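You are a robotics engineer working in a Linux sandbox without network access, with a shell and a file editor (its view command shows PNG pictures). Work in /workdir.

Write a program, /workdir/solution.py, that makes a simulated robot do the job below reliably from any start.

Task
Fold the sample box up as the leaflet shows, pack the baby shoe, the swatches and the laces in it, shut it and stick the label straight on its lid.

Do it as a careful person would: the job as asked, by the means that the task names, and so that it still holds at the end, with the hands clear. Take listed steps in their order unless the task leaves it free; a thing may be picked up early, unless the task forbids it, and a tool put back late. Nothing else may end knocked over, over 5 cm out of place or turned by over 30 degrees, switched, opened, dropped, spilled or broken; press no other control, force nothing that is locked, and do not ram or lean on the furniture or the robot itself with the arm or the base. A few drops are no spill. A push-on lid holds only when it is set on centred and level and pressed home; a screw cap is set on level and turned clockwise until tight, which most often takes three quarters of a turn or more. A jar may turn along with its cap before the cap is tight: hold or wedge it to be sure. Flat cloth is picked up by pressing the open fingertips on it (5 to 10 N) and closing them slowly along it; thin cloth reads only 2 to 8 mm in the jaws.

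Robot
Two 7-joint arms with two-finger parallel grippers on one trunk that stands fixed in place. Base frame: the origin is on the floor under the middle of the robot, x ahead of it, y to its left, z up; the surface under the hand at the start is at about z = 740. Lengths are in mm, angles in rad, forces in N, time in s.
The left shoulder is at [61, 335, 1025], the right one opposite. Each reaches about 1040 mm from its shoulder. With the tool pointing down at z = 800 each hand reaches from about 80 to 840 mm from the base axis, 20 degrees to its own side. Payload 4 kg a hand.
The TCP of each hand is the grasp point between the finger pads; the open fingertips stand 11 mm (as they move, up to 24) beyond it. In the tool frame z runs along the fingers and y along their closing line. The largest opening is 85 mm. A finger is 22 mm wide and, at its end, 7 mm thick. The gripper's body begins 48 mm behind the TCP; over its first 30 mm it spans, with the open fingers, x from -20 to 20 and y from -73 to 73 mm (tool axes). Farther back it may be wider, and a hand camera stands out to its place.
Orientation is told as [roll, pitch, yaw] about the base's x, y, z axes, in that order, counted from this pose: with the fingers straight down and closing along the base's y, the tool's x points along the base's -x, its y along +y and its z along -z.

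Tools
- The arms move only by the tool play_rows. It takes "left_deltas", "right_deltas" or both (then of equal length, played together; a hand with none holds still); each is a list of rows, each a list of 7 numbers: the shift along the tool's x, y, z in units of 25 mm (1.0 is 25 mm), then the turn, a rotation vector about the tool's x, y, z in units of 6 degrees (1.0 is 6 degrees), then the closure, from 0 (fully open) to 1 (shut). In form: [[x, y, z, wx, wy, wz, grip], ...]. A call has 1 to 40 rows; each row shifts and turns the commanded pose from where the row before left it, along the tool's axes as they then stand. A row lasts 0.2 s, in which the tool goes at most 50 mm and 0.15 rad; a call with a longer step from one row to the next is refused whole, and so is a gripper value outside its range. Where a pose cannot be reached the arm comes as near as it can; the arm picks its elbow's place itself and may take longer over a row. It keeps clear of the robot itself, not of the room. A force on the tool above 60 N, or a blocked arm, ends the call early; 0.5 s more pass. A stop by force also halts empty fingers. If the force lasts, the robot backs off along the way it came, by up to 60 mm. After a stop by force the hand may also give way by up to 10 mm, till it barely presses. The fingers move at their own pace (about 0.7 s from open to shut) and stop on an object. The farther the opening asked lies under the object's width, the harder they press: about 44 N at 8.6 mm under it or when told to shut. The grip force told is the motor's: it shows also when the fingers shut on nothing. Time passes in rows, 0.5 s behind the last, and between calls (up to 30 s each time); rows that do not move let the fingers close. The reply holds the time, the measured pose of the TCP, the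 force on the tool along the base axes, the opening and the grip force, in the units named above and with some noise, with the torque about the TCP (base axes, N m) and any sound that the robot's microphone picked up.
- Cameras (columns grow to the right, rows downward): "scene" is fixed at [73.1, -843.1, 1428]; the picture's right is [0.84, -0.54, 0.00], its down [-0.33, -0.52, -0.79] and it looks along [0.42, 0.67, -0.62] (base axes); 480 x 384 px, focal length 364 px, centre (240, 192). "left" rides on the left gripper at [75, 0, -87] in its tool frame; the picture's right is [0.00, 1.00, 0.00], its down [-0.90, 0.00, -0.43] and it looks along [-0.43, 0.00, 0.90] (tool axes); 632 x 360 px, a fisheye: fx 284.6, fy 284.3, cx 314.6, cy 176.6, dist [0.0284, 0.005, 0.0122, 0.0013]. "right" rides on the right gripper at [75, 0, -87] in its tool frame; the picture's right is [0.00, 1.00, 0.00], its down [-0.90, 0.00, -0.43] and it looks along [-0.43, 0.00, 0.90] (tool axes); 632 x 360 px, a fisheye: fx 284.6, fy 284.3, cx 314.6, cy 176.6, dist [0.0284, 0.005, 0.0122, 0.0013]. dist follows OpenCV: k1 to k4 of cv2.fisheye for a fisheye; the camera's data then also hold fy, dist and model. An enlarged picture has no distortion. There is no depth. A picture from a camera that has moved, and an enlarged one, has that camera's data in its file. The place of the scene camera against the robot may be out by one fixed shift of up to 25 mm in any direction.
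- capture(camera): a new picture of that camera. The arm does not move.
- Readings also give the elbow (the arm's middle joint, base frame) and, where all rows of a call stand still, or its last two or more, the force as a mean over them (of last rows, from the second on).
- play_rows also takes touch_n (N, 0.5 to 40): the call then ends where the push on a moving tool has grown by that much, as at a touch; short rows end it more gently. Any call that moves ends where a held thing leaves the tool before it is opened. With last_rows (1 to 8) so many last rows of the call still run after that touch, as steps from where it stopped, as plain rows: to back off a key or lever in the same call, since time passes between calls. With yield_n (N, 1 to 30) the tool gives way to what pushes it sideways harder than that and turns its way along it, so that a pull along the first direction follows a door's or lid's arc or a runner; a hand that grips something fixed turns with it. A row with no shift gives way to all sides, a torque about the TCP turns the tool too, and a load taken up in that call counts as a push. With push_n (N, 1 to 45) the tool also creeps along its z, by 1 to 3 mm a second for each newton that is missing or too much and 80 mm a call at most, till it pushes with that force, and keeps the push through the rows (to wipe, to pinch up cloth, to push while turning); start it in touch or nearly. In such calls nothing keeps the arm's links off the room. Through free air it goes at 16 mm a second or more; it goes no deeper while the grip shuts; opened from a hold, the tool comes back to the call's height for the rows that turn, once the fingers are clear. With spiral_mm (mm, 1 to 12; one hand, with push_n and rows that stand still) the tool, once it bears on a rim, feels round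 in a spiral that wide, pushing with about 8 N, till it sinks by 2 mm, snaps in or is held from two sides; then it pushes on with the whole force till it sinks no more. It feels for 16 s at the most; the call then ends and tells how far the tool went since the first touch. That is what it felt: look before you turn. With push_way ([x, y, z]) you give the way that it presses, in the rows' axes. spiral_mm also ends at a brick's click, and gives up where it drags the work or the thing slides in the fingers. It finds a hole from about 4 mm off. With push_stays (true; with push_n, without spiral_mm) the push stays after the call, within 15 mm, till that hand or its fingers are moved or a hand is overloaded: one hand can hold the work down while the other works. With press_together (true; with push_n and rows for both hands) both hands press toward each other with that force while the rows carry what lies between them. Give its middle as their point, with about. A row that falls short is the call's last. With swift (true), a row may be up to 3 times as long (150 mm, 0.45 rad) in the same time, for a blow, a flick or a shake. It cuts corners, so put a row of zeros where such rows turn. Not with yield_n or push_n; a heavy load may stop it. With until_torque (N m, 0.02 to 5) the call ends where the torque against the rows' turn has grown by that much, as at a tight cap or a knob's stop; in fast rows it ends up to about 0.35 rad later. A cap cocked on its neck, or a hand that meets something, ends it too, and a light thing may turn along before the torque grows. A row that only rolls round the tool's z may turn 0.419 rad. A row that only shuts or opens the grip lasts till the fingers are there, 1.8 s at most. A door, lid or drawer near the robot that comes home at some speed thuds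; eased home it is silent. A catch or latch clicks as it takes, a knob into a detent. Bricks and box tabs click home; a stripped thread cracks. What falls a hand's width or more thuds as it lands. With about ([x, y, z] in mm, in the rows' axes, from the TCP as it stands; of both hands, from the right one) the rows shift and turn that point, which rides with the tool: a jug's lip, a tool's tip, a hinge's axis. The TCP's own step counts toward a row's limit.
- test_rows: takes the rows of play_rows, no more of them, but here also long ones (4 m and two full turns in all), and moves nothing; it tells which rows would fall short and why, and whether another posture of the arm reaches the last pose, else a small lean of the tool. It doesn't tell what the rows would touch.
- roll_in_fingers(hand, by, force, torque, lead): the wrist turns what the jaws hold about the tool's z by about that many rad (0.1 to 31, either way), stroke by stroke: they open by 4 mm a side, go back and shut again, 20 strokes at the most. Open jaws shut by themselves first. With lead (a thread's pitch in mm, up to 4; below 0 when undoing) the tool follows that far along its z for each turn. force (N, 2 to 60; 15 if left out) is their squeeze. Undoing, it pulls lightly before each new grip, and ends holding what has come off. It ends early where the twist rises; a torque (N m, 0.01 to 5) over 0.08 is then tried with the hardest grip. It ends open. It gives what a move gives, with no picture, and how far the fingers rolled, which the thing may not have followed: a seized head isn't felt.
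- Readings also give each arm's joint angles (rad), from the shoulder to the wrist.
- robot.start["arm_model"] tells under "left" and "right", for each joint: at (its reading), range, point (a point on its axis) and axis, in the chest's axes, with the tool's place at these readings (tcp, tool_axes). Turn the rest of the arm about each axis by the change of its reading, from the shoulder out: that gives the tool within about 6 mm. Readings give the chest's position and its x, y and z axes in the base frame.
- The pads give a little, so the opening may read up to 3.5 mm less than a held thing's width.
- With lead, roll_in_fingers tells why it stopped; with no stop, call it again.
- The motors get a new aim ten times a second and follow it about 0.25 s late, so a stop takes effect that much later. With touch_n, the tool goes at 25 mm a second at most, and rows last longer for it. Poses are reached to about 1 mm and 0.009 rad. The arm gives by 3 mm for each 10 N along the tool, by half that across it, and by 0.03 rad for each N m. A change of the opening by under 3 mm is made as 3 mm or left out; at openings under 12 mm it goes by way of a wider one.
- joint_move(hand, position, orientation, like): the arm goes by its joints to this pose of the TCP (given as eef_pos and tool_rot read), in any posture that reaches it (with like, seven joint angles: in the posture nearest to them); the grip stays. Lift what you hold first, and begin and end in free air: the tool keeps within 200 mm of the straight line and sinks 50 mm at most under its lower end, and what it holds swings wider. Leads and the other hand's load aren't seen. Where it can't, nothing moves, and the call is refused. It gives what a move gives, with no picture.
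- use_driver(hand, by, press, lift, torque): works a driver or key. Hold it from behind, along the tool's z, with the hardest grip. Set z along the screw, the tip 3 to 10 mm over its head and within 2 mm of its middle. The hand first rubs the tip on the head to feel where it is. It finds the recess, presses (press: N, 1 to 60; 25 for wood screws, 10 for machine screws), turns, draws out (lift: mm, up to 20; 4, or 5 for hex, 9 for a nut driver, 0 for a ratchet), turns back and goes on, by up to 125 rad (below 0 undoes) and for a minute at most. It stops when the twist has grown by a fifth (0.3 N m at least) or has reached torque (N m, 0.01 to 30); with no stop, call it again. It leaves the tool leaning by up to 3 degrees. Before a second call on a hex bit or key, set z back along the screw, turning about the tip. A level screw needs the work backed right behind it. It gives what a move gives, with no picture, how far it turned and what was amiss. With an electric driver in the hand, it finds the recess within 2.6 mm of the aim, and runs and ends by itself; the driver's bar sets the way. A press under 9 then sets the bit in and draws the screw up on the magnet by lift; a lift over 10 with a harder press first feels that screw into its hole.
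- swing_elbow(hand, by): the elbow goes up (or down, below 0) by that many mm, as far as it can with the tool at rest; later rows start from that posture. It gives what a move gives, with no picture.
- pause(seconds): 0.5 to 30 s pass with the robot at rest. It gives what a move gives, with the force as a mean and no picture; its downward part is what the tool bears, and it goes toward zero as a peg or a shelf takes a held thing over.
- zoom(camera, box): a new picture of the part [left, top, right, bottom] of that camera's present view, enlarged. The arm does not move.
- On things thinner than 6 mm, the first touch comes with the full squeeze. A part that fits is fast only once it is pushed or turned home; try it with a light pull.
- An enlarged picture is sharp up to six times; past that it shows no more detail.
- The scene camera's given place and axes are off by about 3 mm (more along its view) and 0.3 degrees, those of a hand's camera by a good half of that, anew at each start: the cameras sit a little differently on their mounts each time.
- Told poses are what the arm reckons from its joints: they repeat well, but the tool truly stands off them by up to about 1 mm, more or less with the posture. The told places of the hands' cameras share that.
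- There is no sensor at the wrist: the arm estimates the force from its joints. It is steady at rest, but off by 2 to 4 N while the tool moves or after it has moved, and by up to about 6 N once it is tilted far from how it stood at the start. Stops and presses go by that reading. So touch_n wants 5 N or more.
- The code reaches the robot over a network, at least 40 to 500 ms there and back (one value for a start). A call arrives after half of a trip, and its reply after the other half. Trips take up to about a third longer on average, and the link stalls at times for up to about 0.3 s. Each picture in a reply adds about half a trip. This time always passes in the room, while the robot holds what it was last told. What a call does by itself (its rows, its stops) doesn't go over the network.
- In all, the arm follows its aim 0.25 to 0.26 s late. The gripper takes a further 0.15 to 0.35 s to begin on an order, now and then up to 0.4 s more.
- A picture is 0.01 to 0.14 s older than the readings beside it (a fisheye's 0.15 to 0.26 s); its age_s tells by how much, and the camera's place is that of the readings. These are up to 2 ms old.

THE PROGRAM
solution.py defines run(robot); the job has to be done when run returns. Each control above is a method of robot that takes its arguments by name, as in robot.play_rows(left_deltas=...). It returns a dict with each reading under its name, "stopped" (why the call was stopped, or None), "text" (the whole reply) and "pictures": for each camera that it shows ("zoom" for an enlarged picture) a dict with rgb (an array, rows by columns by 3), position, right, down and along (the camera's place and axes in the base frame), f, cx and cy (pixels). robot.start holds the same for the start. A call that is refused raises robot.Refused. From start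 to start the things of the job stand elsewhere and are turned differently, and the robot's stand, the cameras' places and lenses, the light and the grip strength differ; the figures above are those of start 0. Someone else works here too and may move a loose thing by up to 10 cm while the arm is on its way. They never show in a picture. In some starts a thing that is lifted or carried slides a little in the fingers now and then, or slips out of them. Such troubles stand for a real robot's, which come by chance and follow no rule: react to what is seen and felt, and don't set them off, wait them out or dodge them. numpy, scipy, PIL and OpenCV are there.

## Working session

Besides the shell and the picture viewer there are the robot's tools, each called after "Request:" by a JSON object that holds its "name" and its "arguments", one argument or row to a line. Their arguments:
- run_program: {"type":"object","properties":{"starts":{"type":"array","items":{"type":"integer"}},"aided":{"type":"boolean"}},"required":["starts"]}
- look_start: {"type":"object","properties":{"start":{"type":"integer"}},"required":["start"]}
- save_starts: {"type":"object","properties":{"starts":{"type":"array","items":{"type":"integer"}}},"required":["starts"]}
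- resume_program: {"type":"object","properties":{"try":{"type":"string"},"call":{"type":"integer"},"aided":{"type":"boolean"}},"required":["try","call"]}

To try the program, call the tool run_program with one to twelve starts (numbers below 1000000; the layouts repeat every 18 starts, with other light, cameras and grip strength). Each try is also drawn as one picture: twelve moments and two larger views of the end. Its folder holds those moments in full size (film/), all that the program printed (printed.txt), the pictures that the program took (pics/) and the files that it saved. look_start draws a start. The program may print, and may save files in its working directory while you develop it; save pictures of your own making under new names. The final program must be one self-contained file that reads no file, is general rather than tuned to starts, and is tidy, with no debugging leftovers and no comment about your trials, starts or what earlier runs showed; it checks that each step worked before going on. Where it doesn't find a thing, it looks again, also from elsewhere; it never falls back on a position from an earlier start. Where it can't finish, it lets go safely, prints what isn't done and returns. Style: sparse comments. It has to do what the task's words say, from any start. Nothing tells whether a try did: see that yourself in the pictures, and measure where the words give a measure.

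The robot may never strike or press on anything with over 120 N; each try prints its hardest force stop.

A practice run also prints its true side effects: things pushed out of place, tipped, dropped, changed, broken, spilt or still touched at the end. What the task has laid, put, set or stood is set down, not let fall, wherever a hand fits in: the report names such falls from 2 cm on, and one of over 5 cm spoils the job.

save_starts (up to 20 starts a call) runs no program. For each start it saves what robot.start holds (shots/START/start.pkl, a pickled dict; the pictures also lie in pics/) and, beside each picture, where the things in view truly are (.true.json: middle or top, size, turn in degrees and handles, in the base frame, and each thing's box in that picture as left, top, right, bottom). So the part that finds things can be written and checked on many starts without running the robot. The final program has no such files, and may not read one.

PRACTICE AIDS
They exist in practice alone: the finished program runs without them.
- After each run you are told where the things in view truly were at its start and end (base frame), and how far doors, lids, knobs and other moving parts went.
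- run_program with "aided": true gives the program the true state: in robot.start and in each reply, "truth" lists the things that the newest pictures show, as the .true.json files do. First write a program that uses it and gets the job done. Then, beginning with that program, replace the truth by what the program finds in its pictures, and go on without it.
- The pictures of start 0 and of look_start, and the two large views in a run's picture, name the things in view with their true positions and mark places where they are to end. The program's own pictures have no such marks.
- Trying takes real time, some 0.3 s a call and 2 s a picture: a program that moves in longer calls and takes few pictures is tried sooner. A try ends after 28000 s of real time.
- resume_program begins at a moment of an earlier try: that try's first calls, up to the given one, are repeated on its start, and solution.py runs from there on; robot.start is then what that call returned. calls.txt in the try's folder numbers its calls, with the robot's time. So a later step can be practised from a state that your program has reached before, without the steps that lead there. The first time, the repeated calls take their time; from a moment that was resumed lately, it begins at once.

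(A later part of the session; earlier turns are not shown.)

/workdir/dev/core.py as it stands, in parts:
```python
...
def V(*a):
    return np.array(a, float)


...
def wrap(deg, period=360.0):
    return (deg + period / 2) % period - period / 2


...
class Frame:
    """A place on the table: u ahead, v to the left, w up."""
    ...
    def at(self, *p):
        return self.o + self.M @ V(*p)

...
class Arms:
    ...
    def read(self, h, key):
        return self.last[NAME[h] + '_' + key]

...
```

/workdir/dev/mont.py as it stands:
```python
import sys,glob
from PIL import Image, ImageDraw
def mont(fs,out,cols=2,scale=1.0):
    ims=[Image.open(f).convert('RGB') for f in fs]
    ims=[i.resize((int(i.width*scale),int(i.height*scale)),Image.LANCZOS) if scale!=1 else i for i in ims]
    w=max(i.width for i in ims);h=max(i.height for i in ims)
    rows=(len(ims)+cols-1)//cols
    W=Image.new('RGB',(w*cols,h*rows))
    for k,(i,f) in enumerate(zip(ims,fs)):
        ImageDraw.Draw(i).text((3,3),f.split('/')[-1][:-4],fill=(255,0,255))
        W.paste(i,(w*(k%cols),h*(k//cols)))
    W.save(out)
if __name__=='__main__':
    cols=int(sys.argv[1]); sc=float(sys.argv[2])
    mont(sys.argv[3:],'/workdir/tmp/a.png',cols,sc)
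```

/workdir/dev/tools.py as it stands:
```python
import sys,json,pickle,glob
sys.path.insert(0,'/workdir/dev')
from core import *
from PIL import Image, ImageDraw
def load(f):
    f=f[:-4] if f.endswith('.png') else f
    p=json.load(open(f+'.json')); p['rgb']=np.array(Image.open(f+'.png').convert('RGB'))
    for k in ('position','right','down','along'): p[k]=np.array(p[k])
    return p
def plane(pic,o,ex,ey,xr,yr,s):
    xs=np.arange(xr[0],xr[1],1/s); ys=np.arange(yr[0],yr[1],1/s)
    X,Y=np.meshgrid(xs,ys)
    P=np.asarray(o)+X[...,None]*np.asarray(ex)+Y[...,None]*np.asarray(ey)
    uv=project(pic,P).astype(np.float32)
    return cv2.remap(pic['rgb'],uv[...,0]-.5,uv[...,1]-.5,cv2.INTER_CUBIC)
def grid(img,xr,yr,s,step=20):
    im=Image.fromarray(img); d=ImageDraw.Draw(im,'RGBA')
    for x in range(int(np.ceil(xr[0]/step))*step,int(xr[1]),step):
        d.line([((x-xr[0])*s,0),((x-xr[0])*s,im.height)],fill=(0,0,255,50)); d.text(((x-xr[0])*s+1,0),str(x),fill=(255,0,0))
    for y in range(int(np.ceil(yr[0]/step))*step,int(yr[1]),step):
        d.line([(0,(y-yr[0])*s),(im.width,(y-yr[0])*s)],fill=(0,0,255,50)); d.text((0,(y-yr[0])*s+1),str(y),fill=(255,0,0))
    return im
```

View /workdir/start0/pics/000_scene.png

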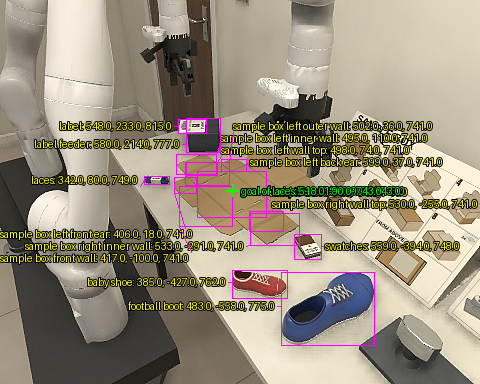

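```bash
cd /workdir; ls tmp; ls runs/005_start12 runs/005_start12/pics; cat shots/0/pics/000_scene.true.json | head -c 5000
```

```text
a.png
scenes0.png
scenes1.png
runs/005_start12:
calls.txt
film
film.png
pics
printed.txt
solution.py

runs/005_start12/pics:
000_left.json
000_left.png
000_right.json
000_right.png
000_scene.json
000_scene.png
003_zoom.json
003_zoom.png
004_zoom.json
004_zoom.png
007_zoom.json
007_zoom.png
008_zoom.json
008_zoom.png
011_zoom.json
011_zoom.png
015_zoom.json
015_zoom.png
{"time_s": 0.0, "things": [{"name": "sample box", "centre": [514.0, -91.0, 741.0], "size": [186.0, 128.0, 3.0], "yaw": -85.0, "tilt": 0, "foot_top_z": [740.0, 743.0], "box": [197, 171, 266, 217]}, {"name": "baby shoe", "centre": [385.0, -427.0, 762.0], "size": [51.0, 125.0, 44.0], "yaw": -132.0, "tilt": 0, "foot_top_z": [740.0, 784.0], "box": [232, 270, 287, 298]}, {"name": "sample box inside", "top": [518.0, -90.0, 743.0], "size": [142.0, 101.0], "yaw": -85.0}, {"name": "swatches", "centre": [559.0, -394.0, 748.0], "size": [42.0, 66.0, 17.0], "yaw": 166.0, "tilt": 0, "foot_top_z": [740.0, 757.0], "box": [294, 234, 321, 259]}, {"name": "laces", "centre": [342.0, 80.0, 749.0], "size": [76.0, 23.0, 18.0], "yaw": 142.0, "tilt": 0, "foot_top_z": [740.0, 757.0], "box": [144, 176, 169, 184]}, {"name": "label", "centre": [548.0, 233.0, 815.0], "size": [100.0, 92.0, 0.0], "yaw": -120.0, "tilt": 0, "foot_top_z": [814.0, 816.0], "box": [178, 119, 206, 133]}, {"name": "sample box left wall top", "centre": [498.0, 74.0, 741.0], "moves": "turns", "axis": [1.0, 0.1, 0.0], "pivot": [498.0, 70.0, 741.0], "now": 0.0, "shut_open": [90.0, 0.0], "box": [186, 162, 217, 175]}, {"name": "sample box left inner wall", "centre": [495.0, 110.0, 741.0], "handles": [[492.0, 136.0, 741.0]], "moves": "turns",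 "axis": [1.0, 0.1, 0.0], "pivot": [498.0, 77.0, 741.0], "now": 0.0, "shut_open": [90.0, 0.0], "box": [176, 154, 216, 174]}, {"name": "sample box left outer wall", "centre": [502.0, 36.0, 741.0], "moves": "turns", "axis": [1.0, 0.1, 0.0], "pivot": [505.0, 2.0, 741.0], "now": 0.0, "shut_open": [90.0, 0.0], "box": [185, 162, 229, 185]}, {"name": "sample box left front ear", "centre": [406.0, 18.0, 741.0], "handles": [[408.0, 42.0, 741.0]], "moves": "turns", "axis": [1.0, 0.1, 0.0], "pivot": [407.0, -11.0, 741.0], "now": -0.0, "shut_open": [90.0, 0.0], "box": [174, 177, 196, 193]}, {"name": "label feeder", "centre": [580.0, 214.0, 777.0], "size": [120.0, 118.0, 75.0], "yaw": -120.0, "tilt": 0, "foot_top_z": [740.0, 815.0], "box": [186, 118, 220, 152]}, {"name": "football boot", "centre": [483.0, -558.0, 775.0], "size": [97.0, 255.0, 70.0], "yaw": 90.0, "tilt": 180, "foot_top_z": [740.0, 810.0], "box": [281, 272, 374, 345]}, {"name": "sample box left back ear", "centre": [599.0, 37.0, 741.0], "handles": [[593.0, 60.0, 741.0]], "moves": "turns", "axis": [1.0, 0.1, 0.0], "pivot": [604.0, 8.0, 741.0], "now": 0.0, "shut_open": [90.0, 0.0], "box": [221, 159, 246, 171]}, {"name": "sample box right inner wall", "centre": [533.0, -291.0, 741.0], "handles": [[536.0, -317.0, 741.0]], "moves": "turns", "axis": [-1.0, -0.1, 0.0], "pivot": [530.0, -258.0, 741.0], "now": 0.0, "shut_open": [90.0, 0.0], "box": [250, 213, 299, 245]}, {"name": "sample box front wall", "centre": [417.0, -100.0, 741.0], "moves": "turns", "axis": [-0.1, 1.0, 0.0], "pivot": [450.0, -97.0, 741.0], "now": 0.0, "shut_open": [90.0, 0.0], "box": [179, 186, 232, 226]}, {"name": "sample box right wall top", "centre": [530.0, -255.0, 741.0], "moves": "turns", "axis": [-1.0, -0.1, 0.0], "pivot": [529.0, -251.0, 741.0], "now":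 0.0, "shut_open": [90.0, 0.0], "box": [249, 211, 283, 231]}]}
```

```bash
cd /workdir; python3 dev/mont.py 2 1 runs/005_start12/pics/003_zoom.png runs/005_start12/pics/004_zoom.png runs/005_start12/pics/007_zoom.png runs/005_start12/pics/008_zoom.png
```

```text
(no output)
```

View /workdir/tmp/a.png

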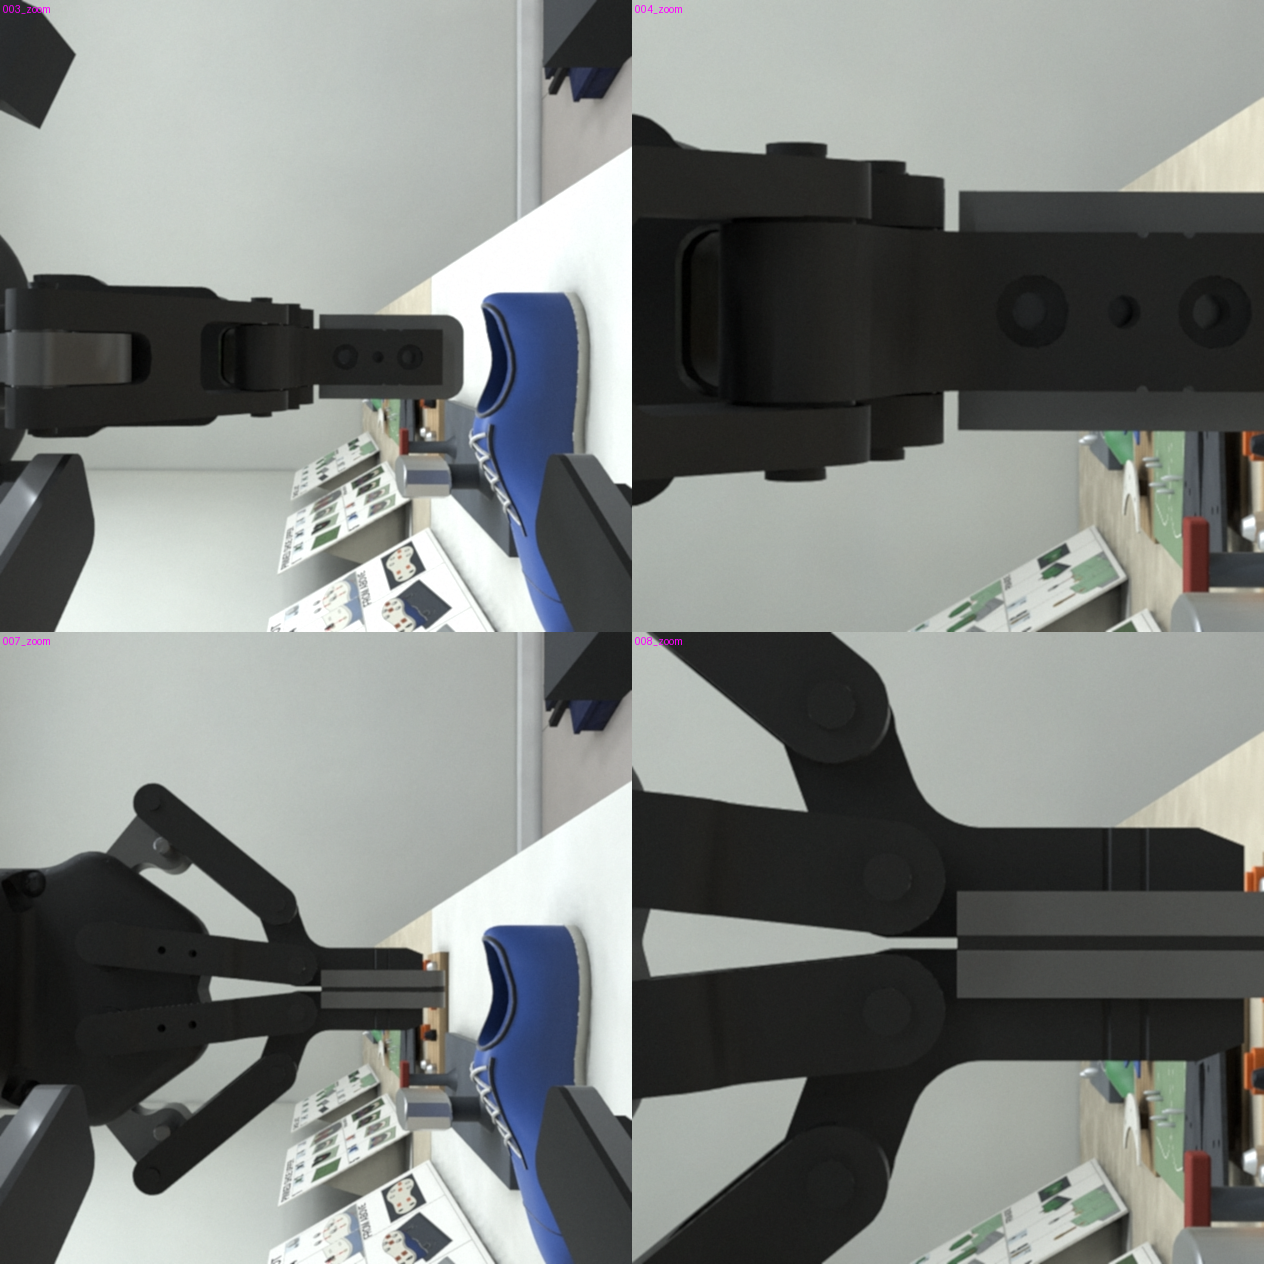

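```bash
cd /workdir; ls runs/002_start2/pics/*.png runs/003_start1/pics/*.png pics | head -60; cat runs/002_start2/solution.py | tail -40
```

```text
runs/002_start2/pics/000_left.png
runs/002_start2/pics/000_right.png
runs/002_start2/pics/000_scene.png
runs/002_start2/pics/001_zoom.png
runs/002_start2/pics/002_zoom.png
runs/002_start2/pics/003_zoom.png
runs/002_start2/pics/004_zoom.png
runs/002_start2/pics/005_zoom.png
runs/002_start2/pics/006_zoom.png
runs/002_start2/pics/007_zoom.png
runs/002_start2/pics/008_zoom.png
runs/003_start1/pics/000_left.png
runs/003_start1/pics/000_right.png
runs/003_start1/pics/000_scene.png
runs/003_start1/pics/003_zoom.png
runs/003_start1/pics/004_left.png
runs/003_start1/pics/007_zoom.png
runs/003_start1/pics/008_left.png
runs/003_start1/pics/010_zoom.png
runs/003_start1/pics/011_left.png
runs/003_start1/pics/014_zoom.png
runs/003_start1/pics/015_left.png
runs/003_start1/pics/017_zoom.png
runs/003_start1/pics/018_left.png
runs/003_start1/pics/020_zoom.png
runs/003_start1/pics/021_left.png
runs/003_start1/pics/025_left.png
runs/003_start1/pics/028_left.png
runs/003_start1/pics/029_zoom.png
runs/003_start1/pics/032_zoom.png
runs/003_start1/pics/035_zoom.png

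pics:
import numpy as np, json
from PIL import Image
def run(robot):
    print(robot.start.keys())
    for t in robot.start['truth']['things'] if isinstance(robot.start['truth'],dict) else robot.start['truth']:
        print(t)
    print([m for m in dir(robot) if not m.startswith('_')])
    for i,b in enumerate([[255,65,480,335],[290,85,380,165],[350,105,440,185],[400,125,480,205],[270,150,370,240],[340,170,440,260],[400,190,480,270],[340,220,460,320]]):
        r=robot.zoom(camera='scene',box=b)
        print(r['pictures']['zoom']['rgb'].shape)
    print(r['text'])
```

```bash
cd /workdir; python3 dev/mont.py 3 1 runs/002_start2/pics/00[1-8]_zoom.png; cp tmp/a.png tmp/leaf.png;  python3 dev/mont.py 3 0.7 runs/003_start1/pics/0{03,07,10,14,17,20}_zoom.png
```

```text
(no output)
```

View /workdir/tmp/leaf.png

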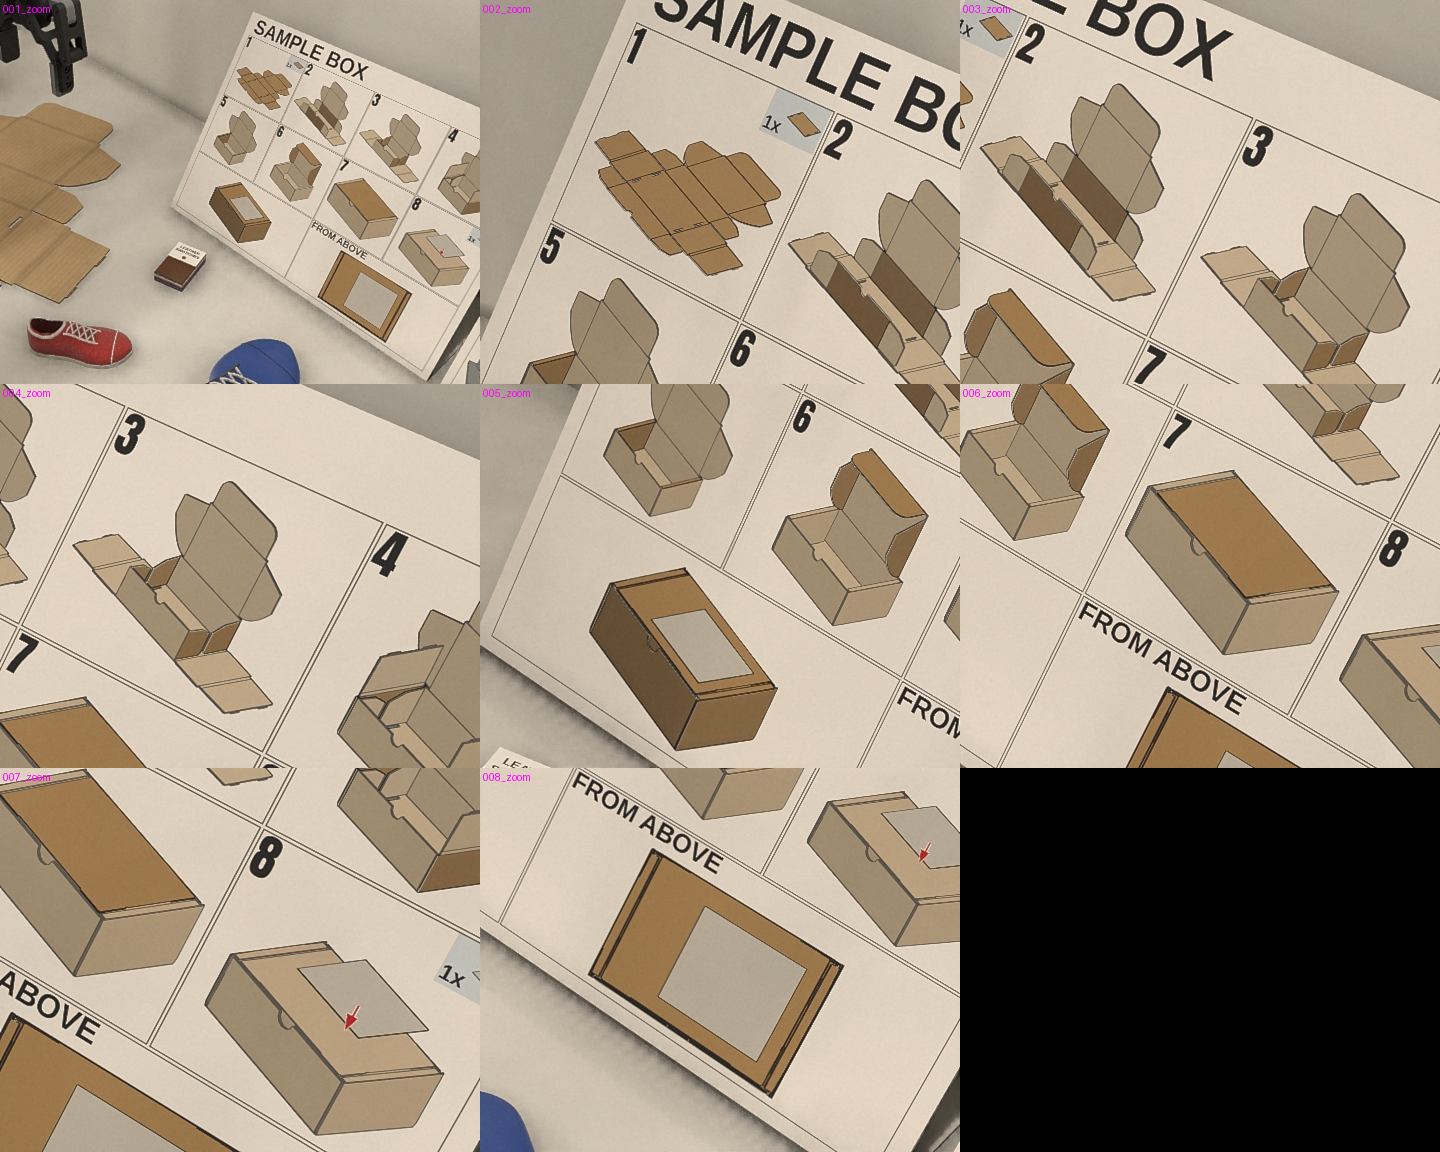

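View /workdir/tmp/a.png

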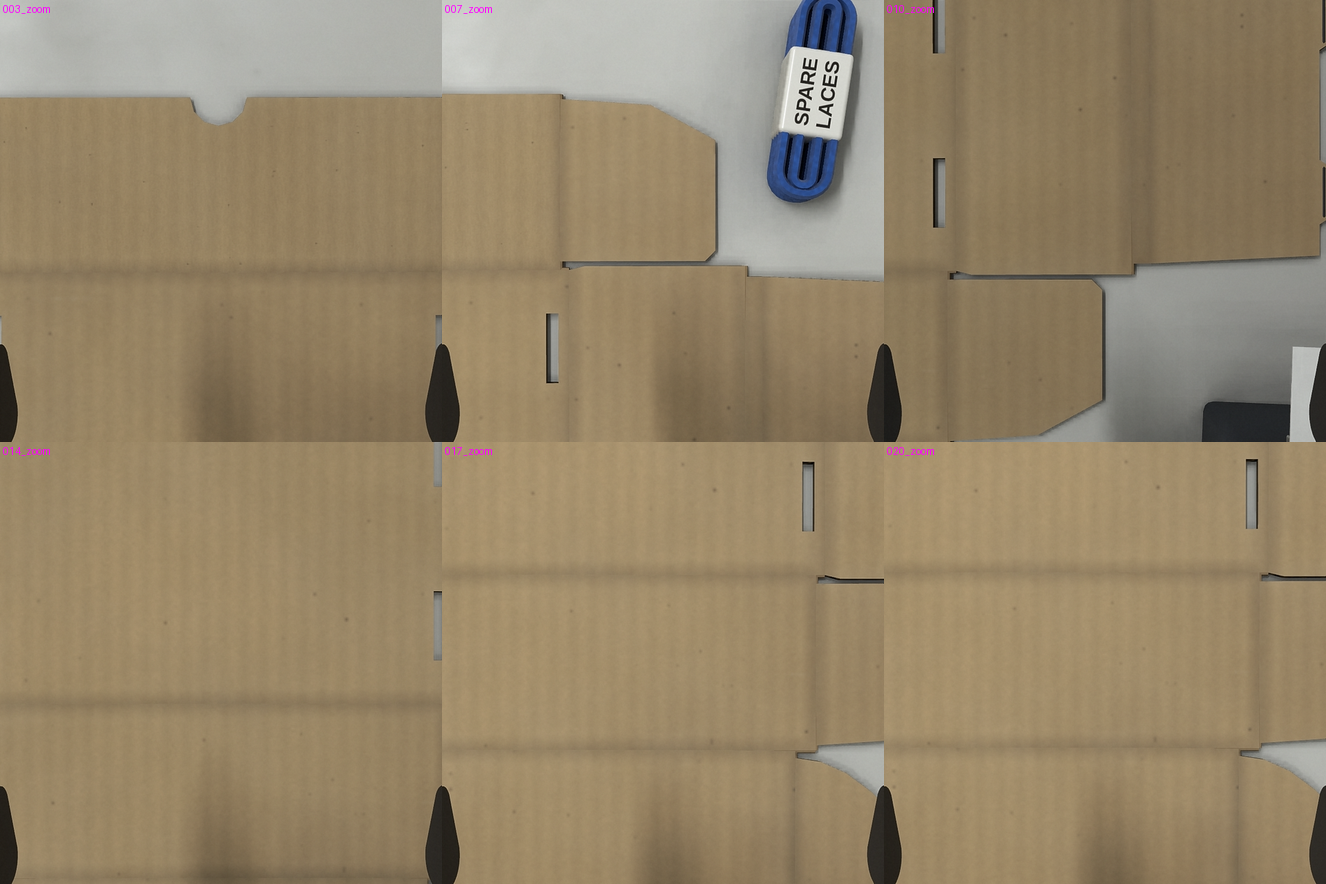

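```bash
cd /workdir; cat dev/kin.py; cat > dev/cam.py <<'EOF'


def project(pic, P):
    P = np.asarray(P, float) - pic['position']
    x, y, z = P @ pic['right'], P @ pic['down'], P @ pic['along']
    if pic.get('model') == 'fisheye':
        r = np.maximum(np.hypot(x, y), 1e-9)
        t = np.arctan2(r, z)
        k, t2 = pic['dist'], t * t
        s = t * (1 + t2 * (k[0] + t2 * (k[1] + t2 * (k[2] + t2 * k[3])))) / r
    else:
        s = 1 / np.maximum(z, 1e-6)
    return np.stack([pic['cx'] + pic['f'] * x * s, pic['cy'] + pic.get('fy', pic['f']) * y * s], -1)


def ray(pic, uv):
    uv = np.asarray(uv, float)
    x = (uv[..., 0] - pic['cx']) / pic['f']
    y = (uv[..., 1] - pic['cy']) / pic.get('fy', pic['f'])
    z = np.ones_like(x)
    if pic.get('model') == 'fisheye':
        d = np.maximum(np.hypot(x, y), 1e-9)
        t, k = d.copy(), pic['dist']
        for _ in range(12):
            t2 = t * t
            t = d / (1 + t2 * (k[0] + t2 * (k[1] + t2 * (k[2] + t2 * k[3]))))
        x, y, z = x / d * np.sin(t), y / d * np.sin(t), np.cos(t)
    d = x[..., None] * pic['right'] + y[..., None] * pic['down'] + z[..., None] * pic['along']
    return d / np.linalg.norm(d, axis=-1, keepdims=True)


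def on_plane(pic, uv, z):
    d, c = ray(pic, uv), np.asarray(pic['position'])
    return c + d * ((z - c[2]) / d[..., 2])[..., None]
EOF
python3 - <<'EOF'
s=open('/workdir/dev/tools.py').read()
if 'cam.py' not in s:
    s=s.replace("from core import *","from core import *\nexec(open('/workdir/dev/cam.py').read())")
    open('/workdir/dev/tools.py','w').write(s)
EOF
cat > dev/lay.py <<'EOF'
from tools import *
HALF=[(-131.5,0),(-131.5,90),(-129,90),(-126,124),(-112,149),(-66,149),(-65.5,161),(-61,161),(-59.5,234),(59.5,234),(61,161),(65.5,161),(66,149),(112,149),(126,124),(129,90),(137,84),(155,120),(188,141),(231,141),(249,83),(256,78),(300,78),(318,55),(318,0)]
OUT=HALF+[(u,-v) for u,v in HALF[::-1]]
def things(s):
    T={}
    for c in ('scene','left','right'):
        for t in json.load(open('/workdir/shots/%d/pics/000_%s.true.json'%(s,c)))['things']: T[t['name']]=t
    return T
if __name__=='__main__':
  ims=[]
  for s in range(18):
    pic=load('/workdir/shots/%d/pics/000_scene'%s)
    sc=0.3
    img=plane(pic,(0,0,740),(0,-1,0),(-1,0,0),(-600,650),(-1000,-100),sc)
    im=Image.fromarray(img); d=ImageDraw.Draw(im)
    px=lambda x,y:((600-y)*sc,(1000-x)*sc)
    T=things(s)
    for n,t in T.items():
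        if n=='sample box':
            F=Frame(*t['centre'][:2],wrap(t['yaw']+90))
            d.polygon([px(*F.at(u,v,0)[:2]) for u,v in OUT],outline=(255,0,255))
            d.text((2,2),'%d: %d,%d,%d'%(s,*t['centre'][:2],F.yaw),fill=(255,0,255))
        elif 'size' in t and 'centre' in t and not n.startswith('sample'):
            F=Frame(*t['centre'][:2],t['yaw']); a,b=t['size'][0]/2,t['size'][1]/2
            d.polygon([px(*F.at(u,v,0)[:2]) for u,v in ((a,b),(a,-b),(-a,-b),(-a,b))],outline=(0,200,0))
    for x in range(200,1000,200): d.line([px(x,600),px(x,560)],fill=(0,0,255))
    ims.append(im)
  w,h=ims[0].size
  W=Image.new('RGB',(w*4,h*5))
  for k,i in enumerate(ims): W.paste(i,(w*(k%4),h*(k//4)))
  W.save('/workdir/tmp/a.png')
EOF
cd dev; python3 lay.py
```

```text
import pickle,sys
sys.path.insert(0,'/workdir/dev')
from core import *
S0=pickle.load(open('/workdir/shots/0/start.pkl','rb'))
class Kin:
    def __init__(s,h,st=S0):
        m=st['arm_model'][h]; s.at=V(*m['at']); s.ax=np.array([unit(a) for a in m['axis']]); s.pt=np.array(m['point'])+V(*st['chest position'])
        s.tcp=V(*m['tcp'])+V(*st['chest position']); s.R=np.array(m['tool_axes']).T; s.lim=np.array(m['range'])
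    def fk(s,q):
        R=np.eye(3); t=np.zeros(3); ax=[];pt=[]
        for i in range(7):
            a=R@s.ax[i]; p=R@s.pt[i]+t; ax.append(a); pt.append(p)
            Q=cv2.Rodrigues(a*(q[i]-s.at[i]))[0]
            R=Q@R; t=Q@(t-p)+p
        return R@s.tcp+t,R@s.R,np.array(ax),np.array(pt)
    def ik(s,p,R,q,pref=None,n=60):
        q=q.copy()
        for _ in range(n):
            P,Q,ax,pt=s.fk(q)
            e=np.r_[(p-P)/300,rotvec(R@Q.T)]
            J=np.r_[np.cross(ax,P-pt).T/300,ax.T]
            Ji=J.T@np.linalg.inv(J@J.T+1e-4*np.eye(6))
            dq=Ji@e
            if pref is not None: dq+=(np.eye(7)-Ji@J)@((pref-q)*V(0,0,1,0,0,0,0))*0.3
            dq*=min(1,0.3/max(1e-9,abs(dq).max()))
            q=np.clip(q+dq,s.lim[:,0],s.lim[:,1])
            if abs(dq).max()<1e-4: break
        return q,np.linalg.norm(e[:3])*300,np.degrees(np.linalg.norm(e[3:]))
```

View /workdir/tmp/a.png

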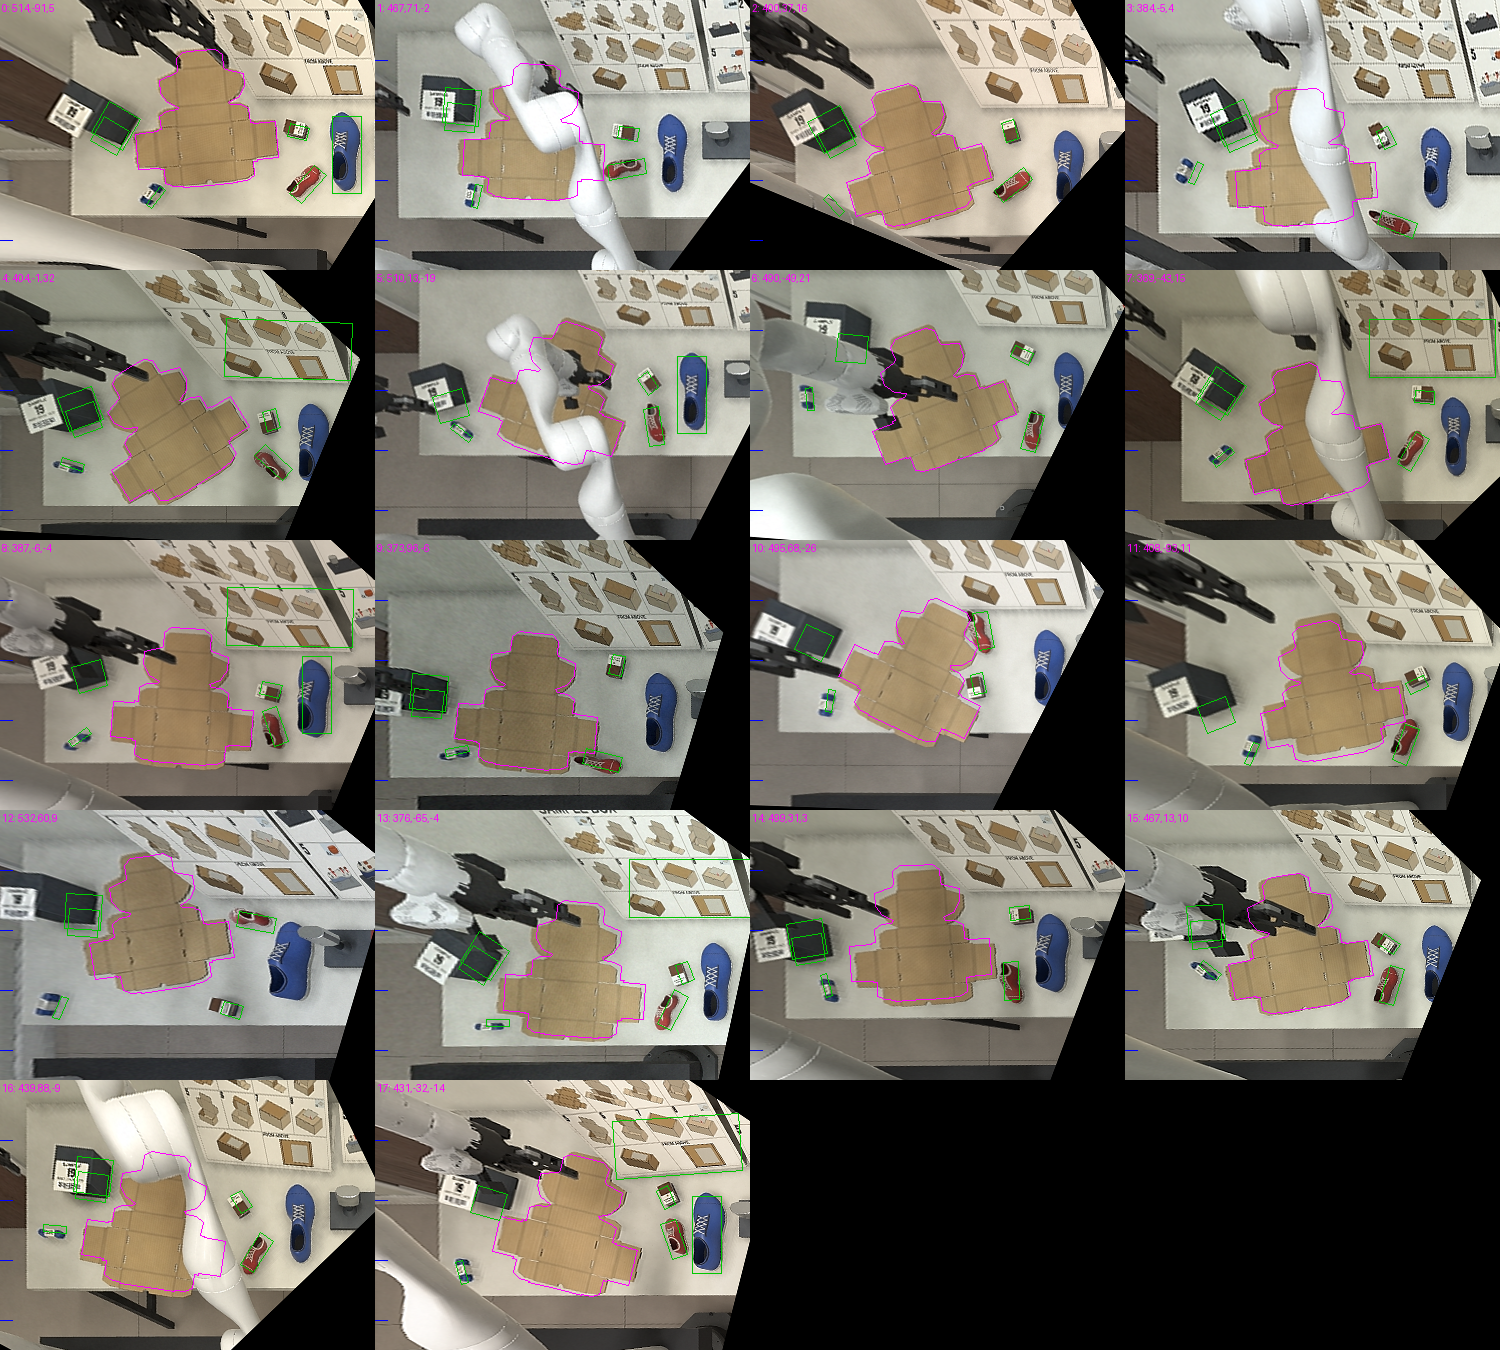

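```bash
cd /workdir/dev; cat > land.py <<'EOF'
from lay import *
EDGE=[283,275,245,215,215,380,370,220,243,210,365,250,283,215,305,275,305,283]
def pts(t):
    F=Frame(*t['centre'][:2],t['yaw']); a,b=t['size'][0]/2,t['size'][1]/2
    return np.array([F.at(a*i,b*j,0)[:2] for i in np.linspace(-1,1,9) for j in np.linspace(-1,1,9)])
def dist(q,c,h):
    return np.linalg.norm(np.maximum(abs(q-c)-h,0),axis=-1).min(-1)
for s in range(18):
    T=things(s)
    ob=[pts(t) for n,t in T.items() if 'size' in t and 'centre' in t and not n.startswith('sample')]
    P=np.vstack(ob); b=T['sample box']
    txt='%2d %d,%d,%d %s'%(s,*b['centre'][:2],wrap(b['yaw']+90),'' if len(ob)>4 else str([n for n,t in T.items() if 'size' in t and not n.startswith('sample')]))
    for yaw in (0,10,-10):
        best=(-1,);best2=(-1,)
        for x in range(max(EDGE[s]+75,370),481,10):
            for y in range(-120,121,10):
                F=Frame(x,y,yaw); q=(P-F.o[:2])@F.M[:2,:2]
                d=dist(q,V(0,0),V(66,237)); l=dist(q,V(0,255),V(30,20)); r=dist(q,V(0,-255),V(30,20))
                best=max(best,(int(min(d,l,r)),x,y)); best2=max(best2,(int(min(d,max(l,r))),x,y))
        txt+='  %d: %s %s'%(yaw,best,best2)
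    print(txt)
EOF
python3 land.py
```

```text
 0 514,-91,5   0: (14, 470, -100) (22, 470, -100)  10: (9, 480, -70) (9, 480, -70)  -10: (12, 470, -120) (25, 480, -110)
 1 467,71,-2   0: (18, 470, 120) (18, 470, 120)  10: (1, 480, 120) (1, 480, 120)  -10: (12, 440, 120) (15, 440, 100)
 2 400,37,16   0: (12, 410, 60) (23, 400, 50)  10: (29, 440, 40) (35, 430, 40)  -10: (13, 370, 70) (23, 370, 50)
 3 384,-5,4   0: (47, 380, 30) (53, 370, 50)  10: (61, 370, 40) (67, 370, 40)  -10: (29, 420, -120) (32, 430, -100)
 4 404,-1,32   0: (9, 390, 40) (23, 380, 20)  10: (27, 420, 20) (35, 400, 50)  -10: (14, 370, 20) (15, 370, 10)
 5 510,13,-19   0: (9, 455, -20) (28, 475, -30)  10: (10, 455, -10) (29, 475, -30)  -10: (24, 455, -10) (34, 465, -20)
 6 490,-49,21 ['baby shoe', 'swatches', 'laces', 'label']  0: (78, 445, 50) (96, 445, 30)  10: (98, 445, 60) (109, 445, 50)  -10: (74, 475, 40) (93, 475, 20)
 7 369,-43,15   0: (30, 480, -50) (38, 480, -60)  10: (31, 480, -60) (50, 470, -50)  -10: (16, 460, -40) (31, 430, -40)
 8 387,-6,-4   0: (18, 420, 20) (31, 410, 0)  10: (17, 460, 30) (31, 380, -10)  -10: (28, 380, 10) (36, 370, 0)
 9 373,96,-6   0: (51, 430, 30) (51, 440, 70)  10: (41, 410, -70) (43, 400, 20)  -10: (62, 440, -80) (62, 460, 30)
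10 495,68,-26 ['baby shoe', 'swatches', 'laces', 'label']  0: (0, 480, 120) (0, 480, 120)  10: (0, 480, 120) (0, 480, 120)  -10: (8, 440, 30) (13, 440, 70)
11 408,-93,11 ['baby shoe', 'swatches', 'laces', 'label']  0: (21, 460, -50) (37, 480, -60)  10: (15, 460, -50) (33, 470, -30)  -10: (33, 480, -40) (43, 480, -50)
12 532,60,9   0: (51, 480, -10) (51, 480, -10)  10: (54, 450, 50) (65, 460, 80)  -10: (44, 480, -120) (44, 480, -120)
13 376,-65,-4   0: (21, 410, -90) (29, 410, -100)  10: (32, 420, -100) (46, 440, -110)  -10: (6, 390, -80) (24, 370, -90)
14 499,31,3   0: (17, 480, 50) (36, 480, 30)  10: (18, 380, 50) (30, 480, 30)  -10: (20, 470, 50) (32, 460, 40)
15 467,13,10   0: (11, 370, 40) (26, 370, 20)  10: (36, 370, 60) (40, 370, 40)  -10: (5, 460, 20) (15, 480, -10)
16 439,88,-9   0: (46, 380, 120) (60, 380, 100)  10: (57, 410, 120) (80, 380, 120)  -10: (34, 380, 100) (42, 380, 110)
17 431,-32,-14   0: (65, 370, -50) (82, 370, -30)  10: (60, 390, -40) (79, 390, -20)  -10: (63, 370, -70) (67, 370, -80)
```

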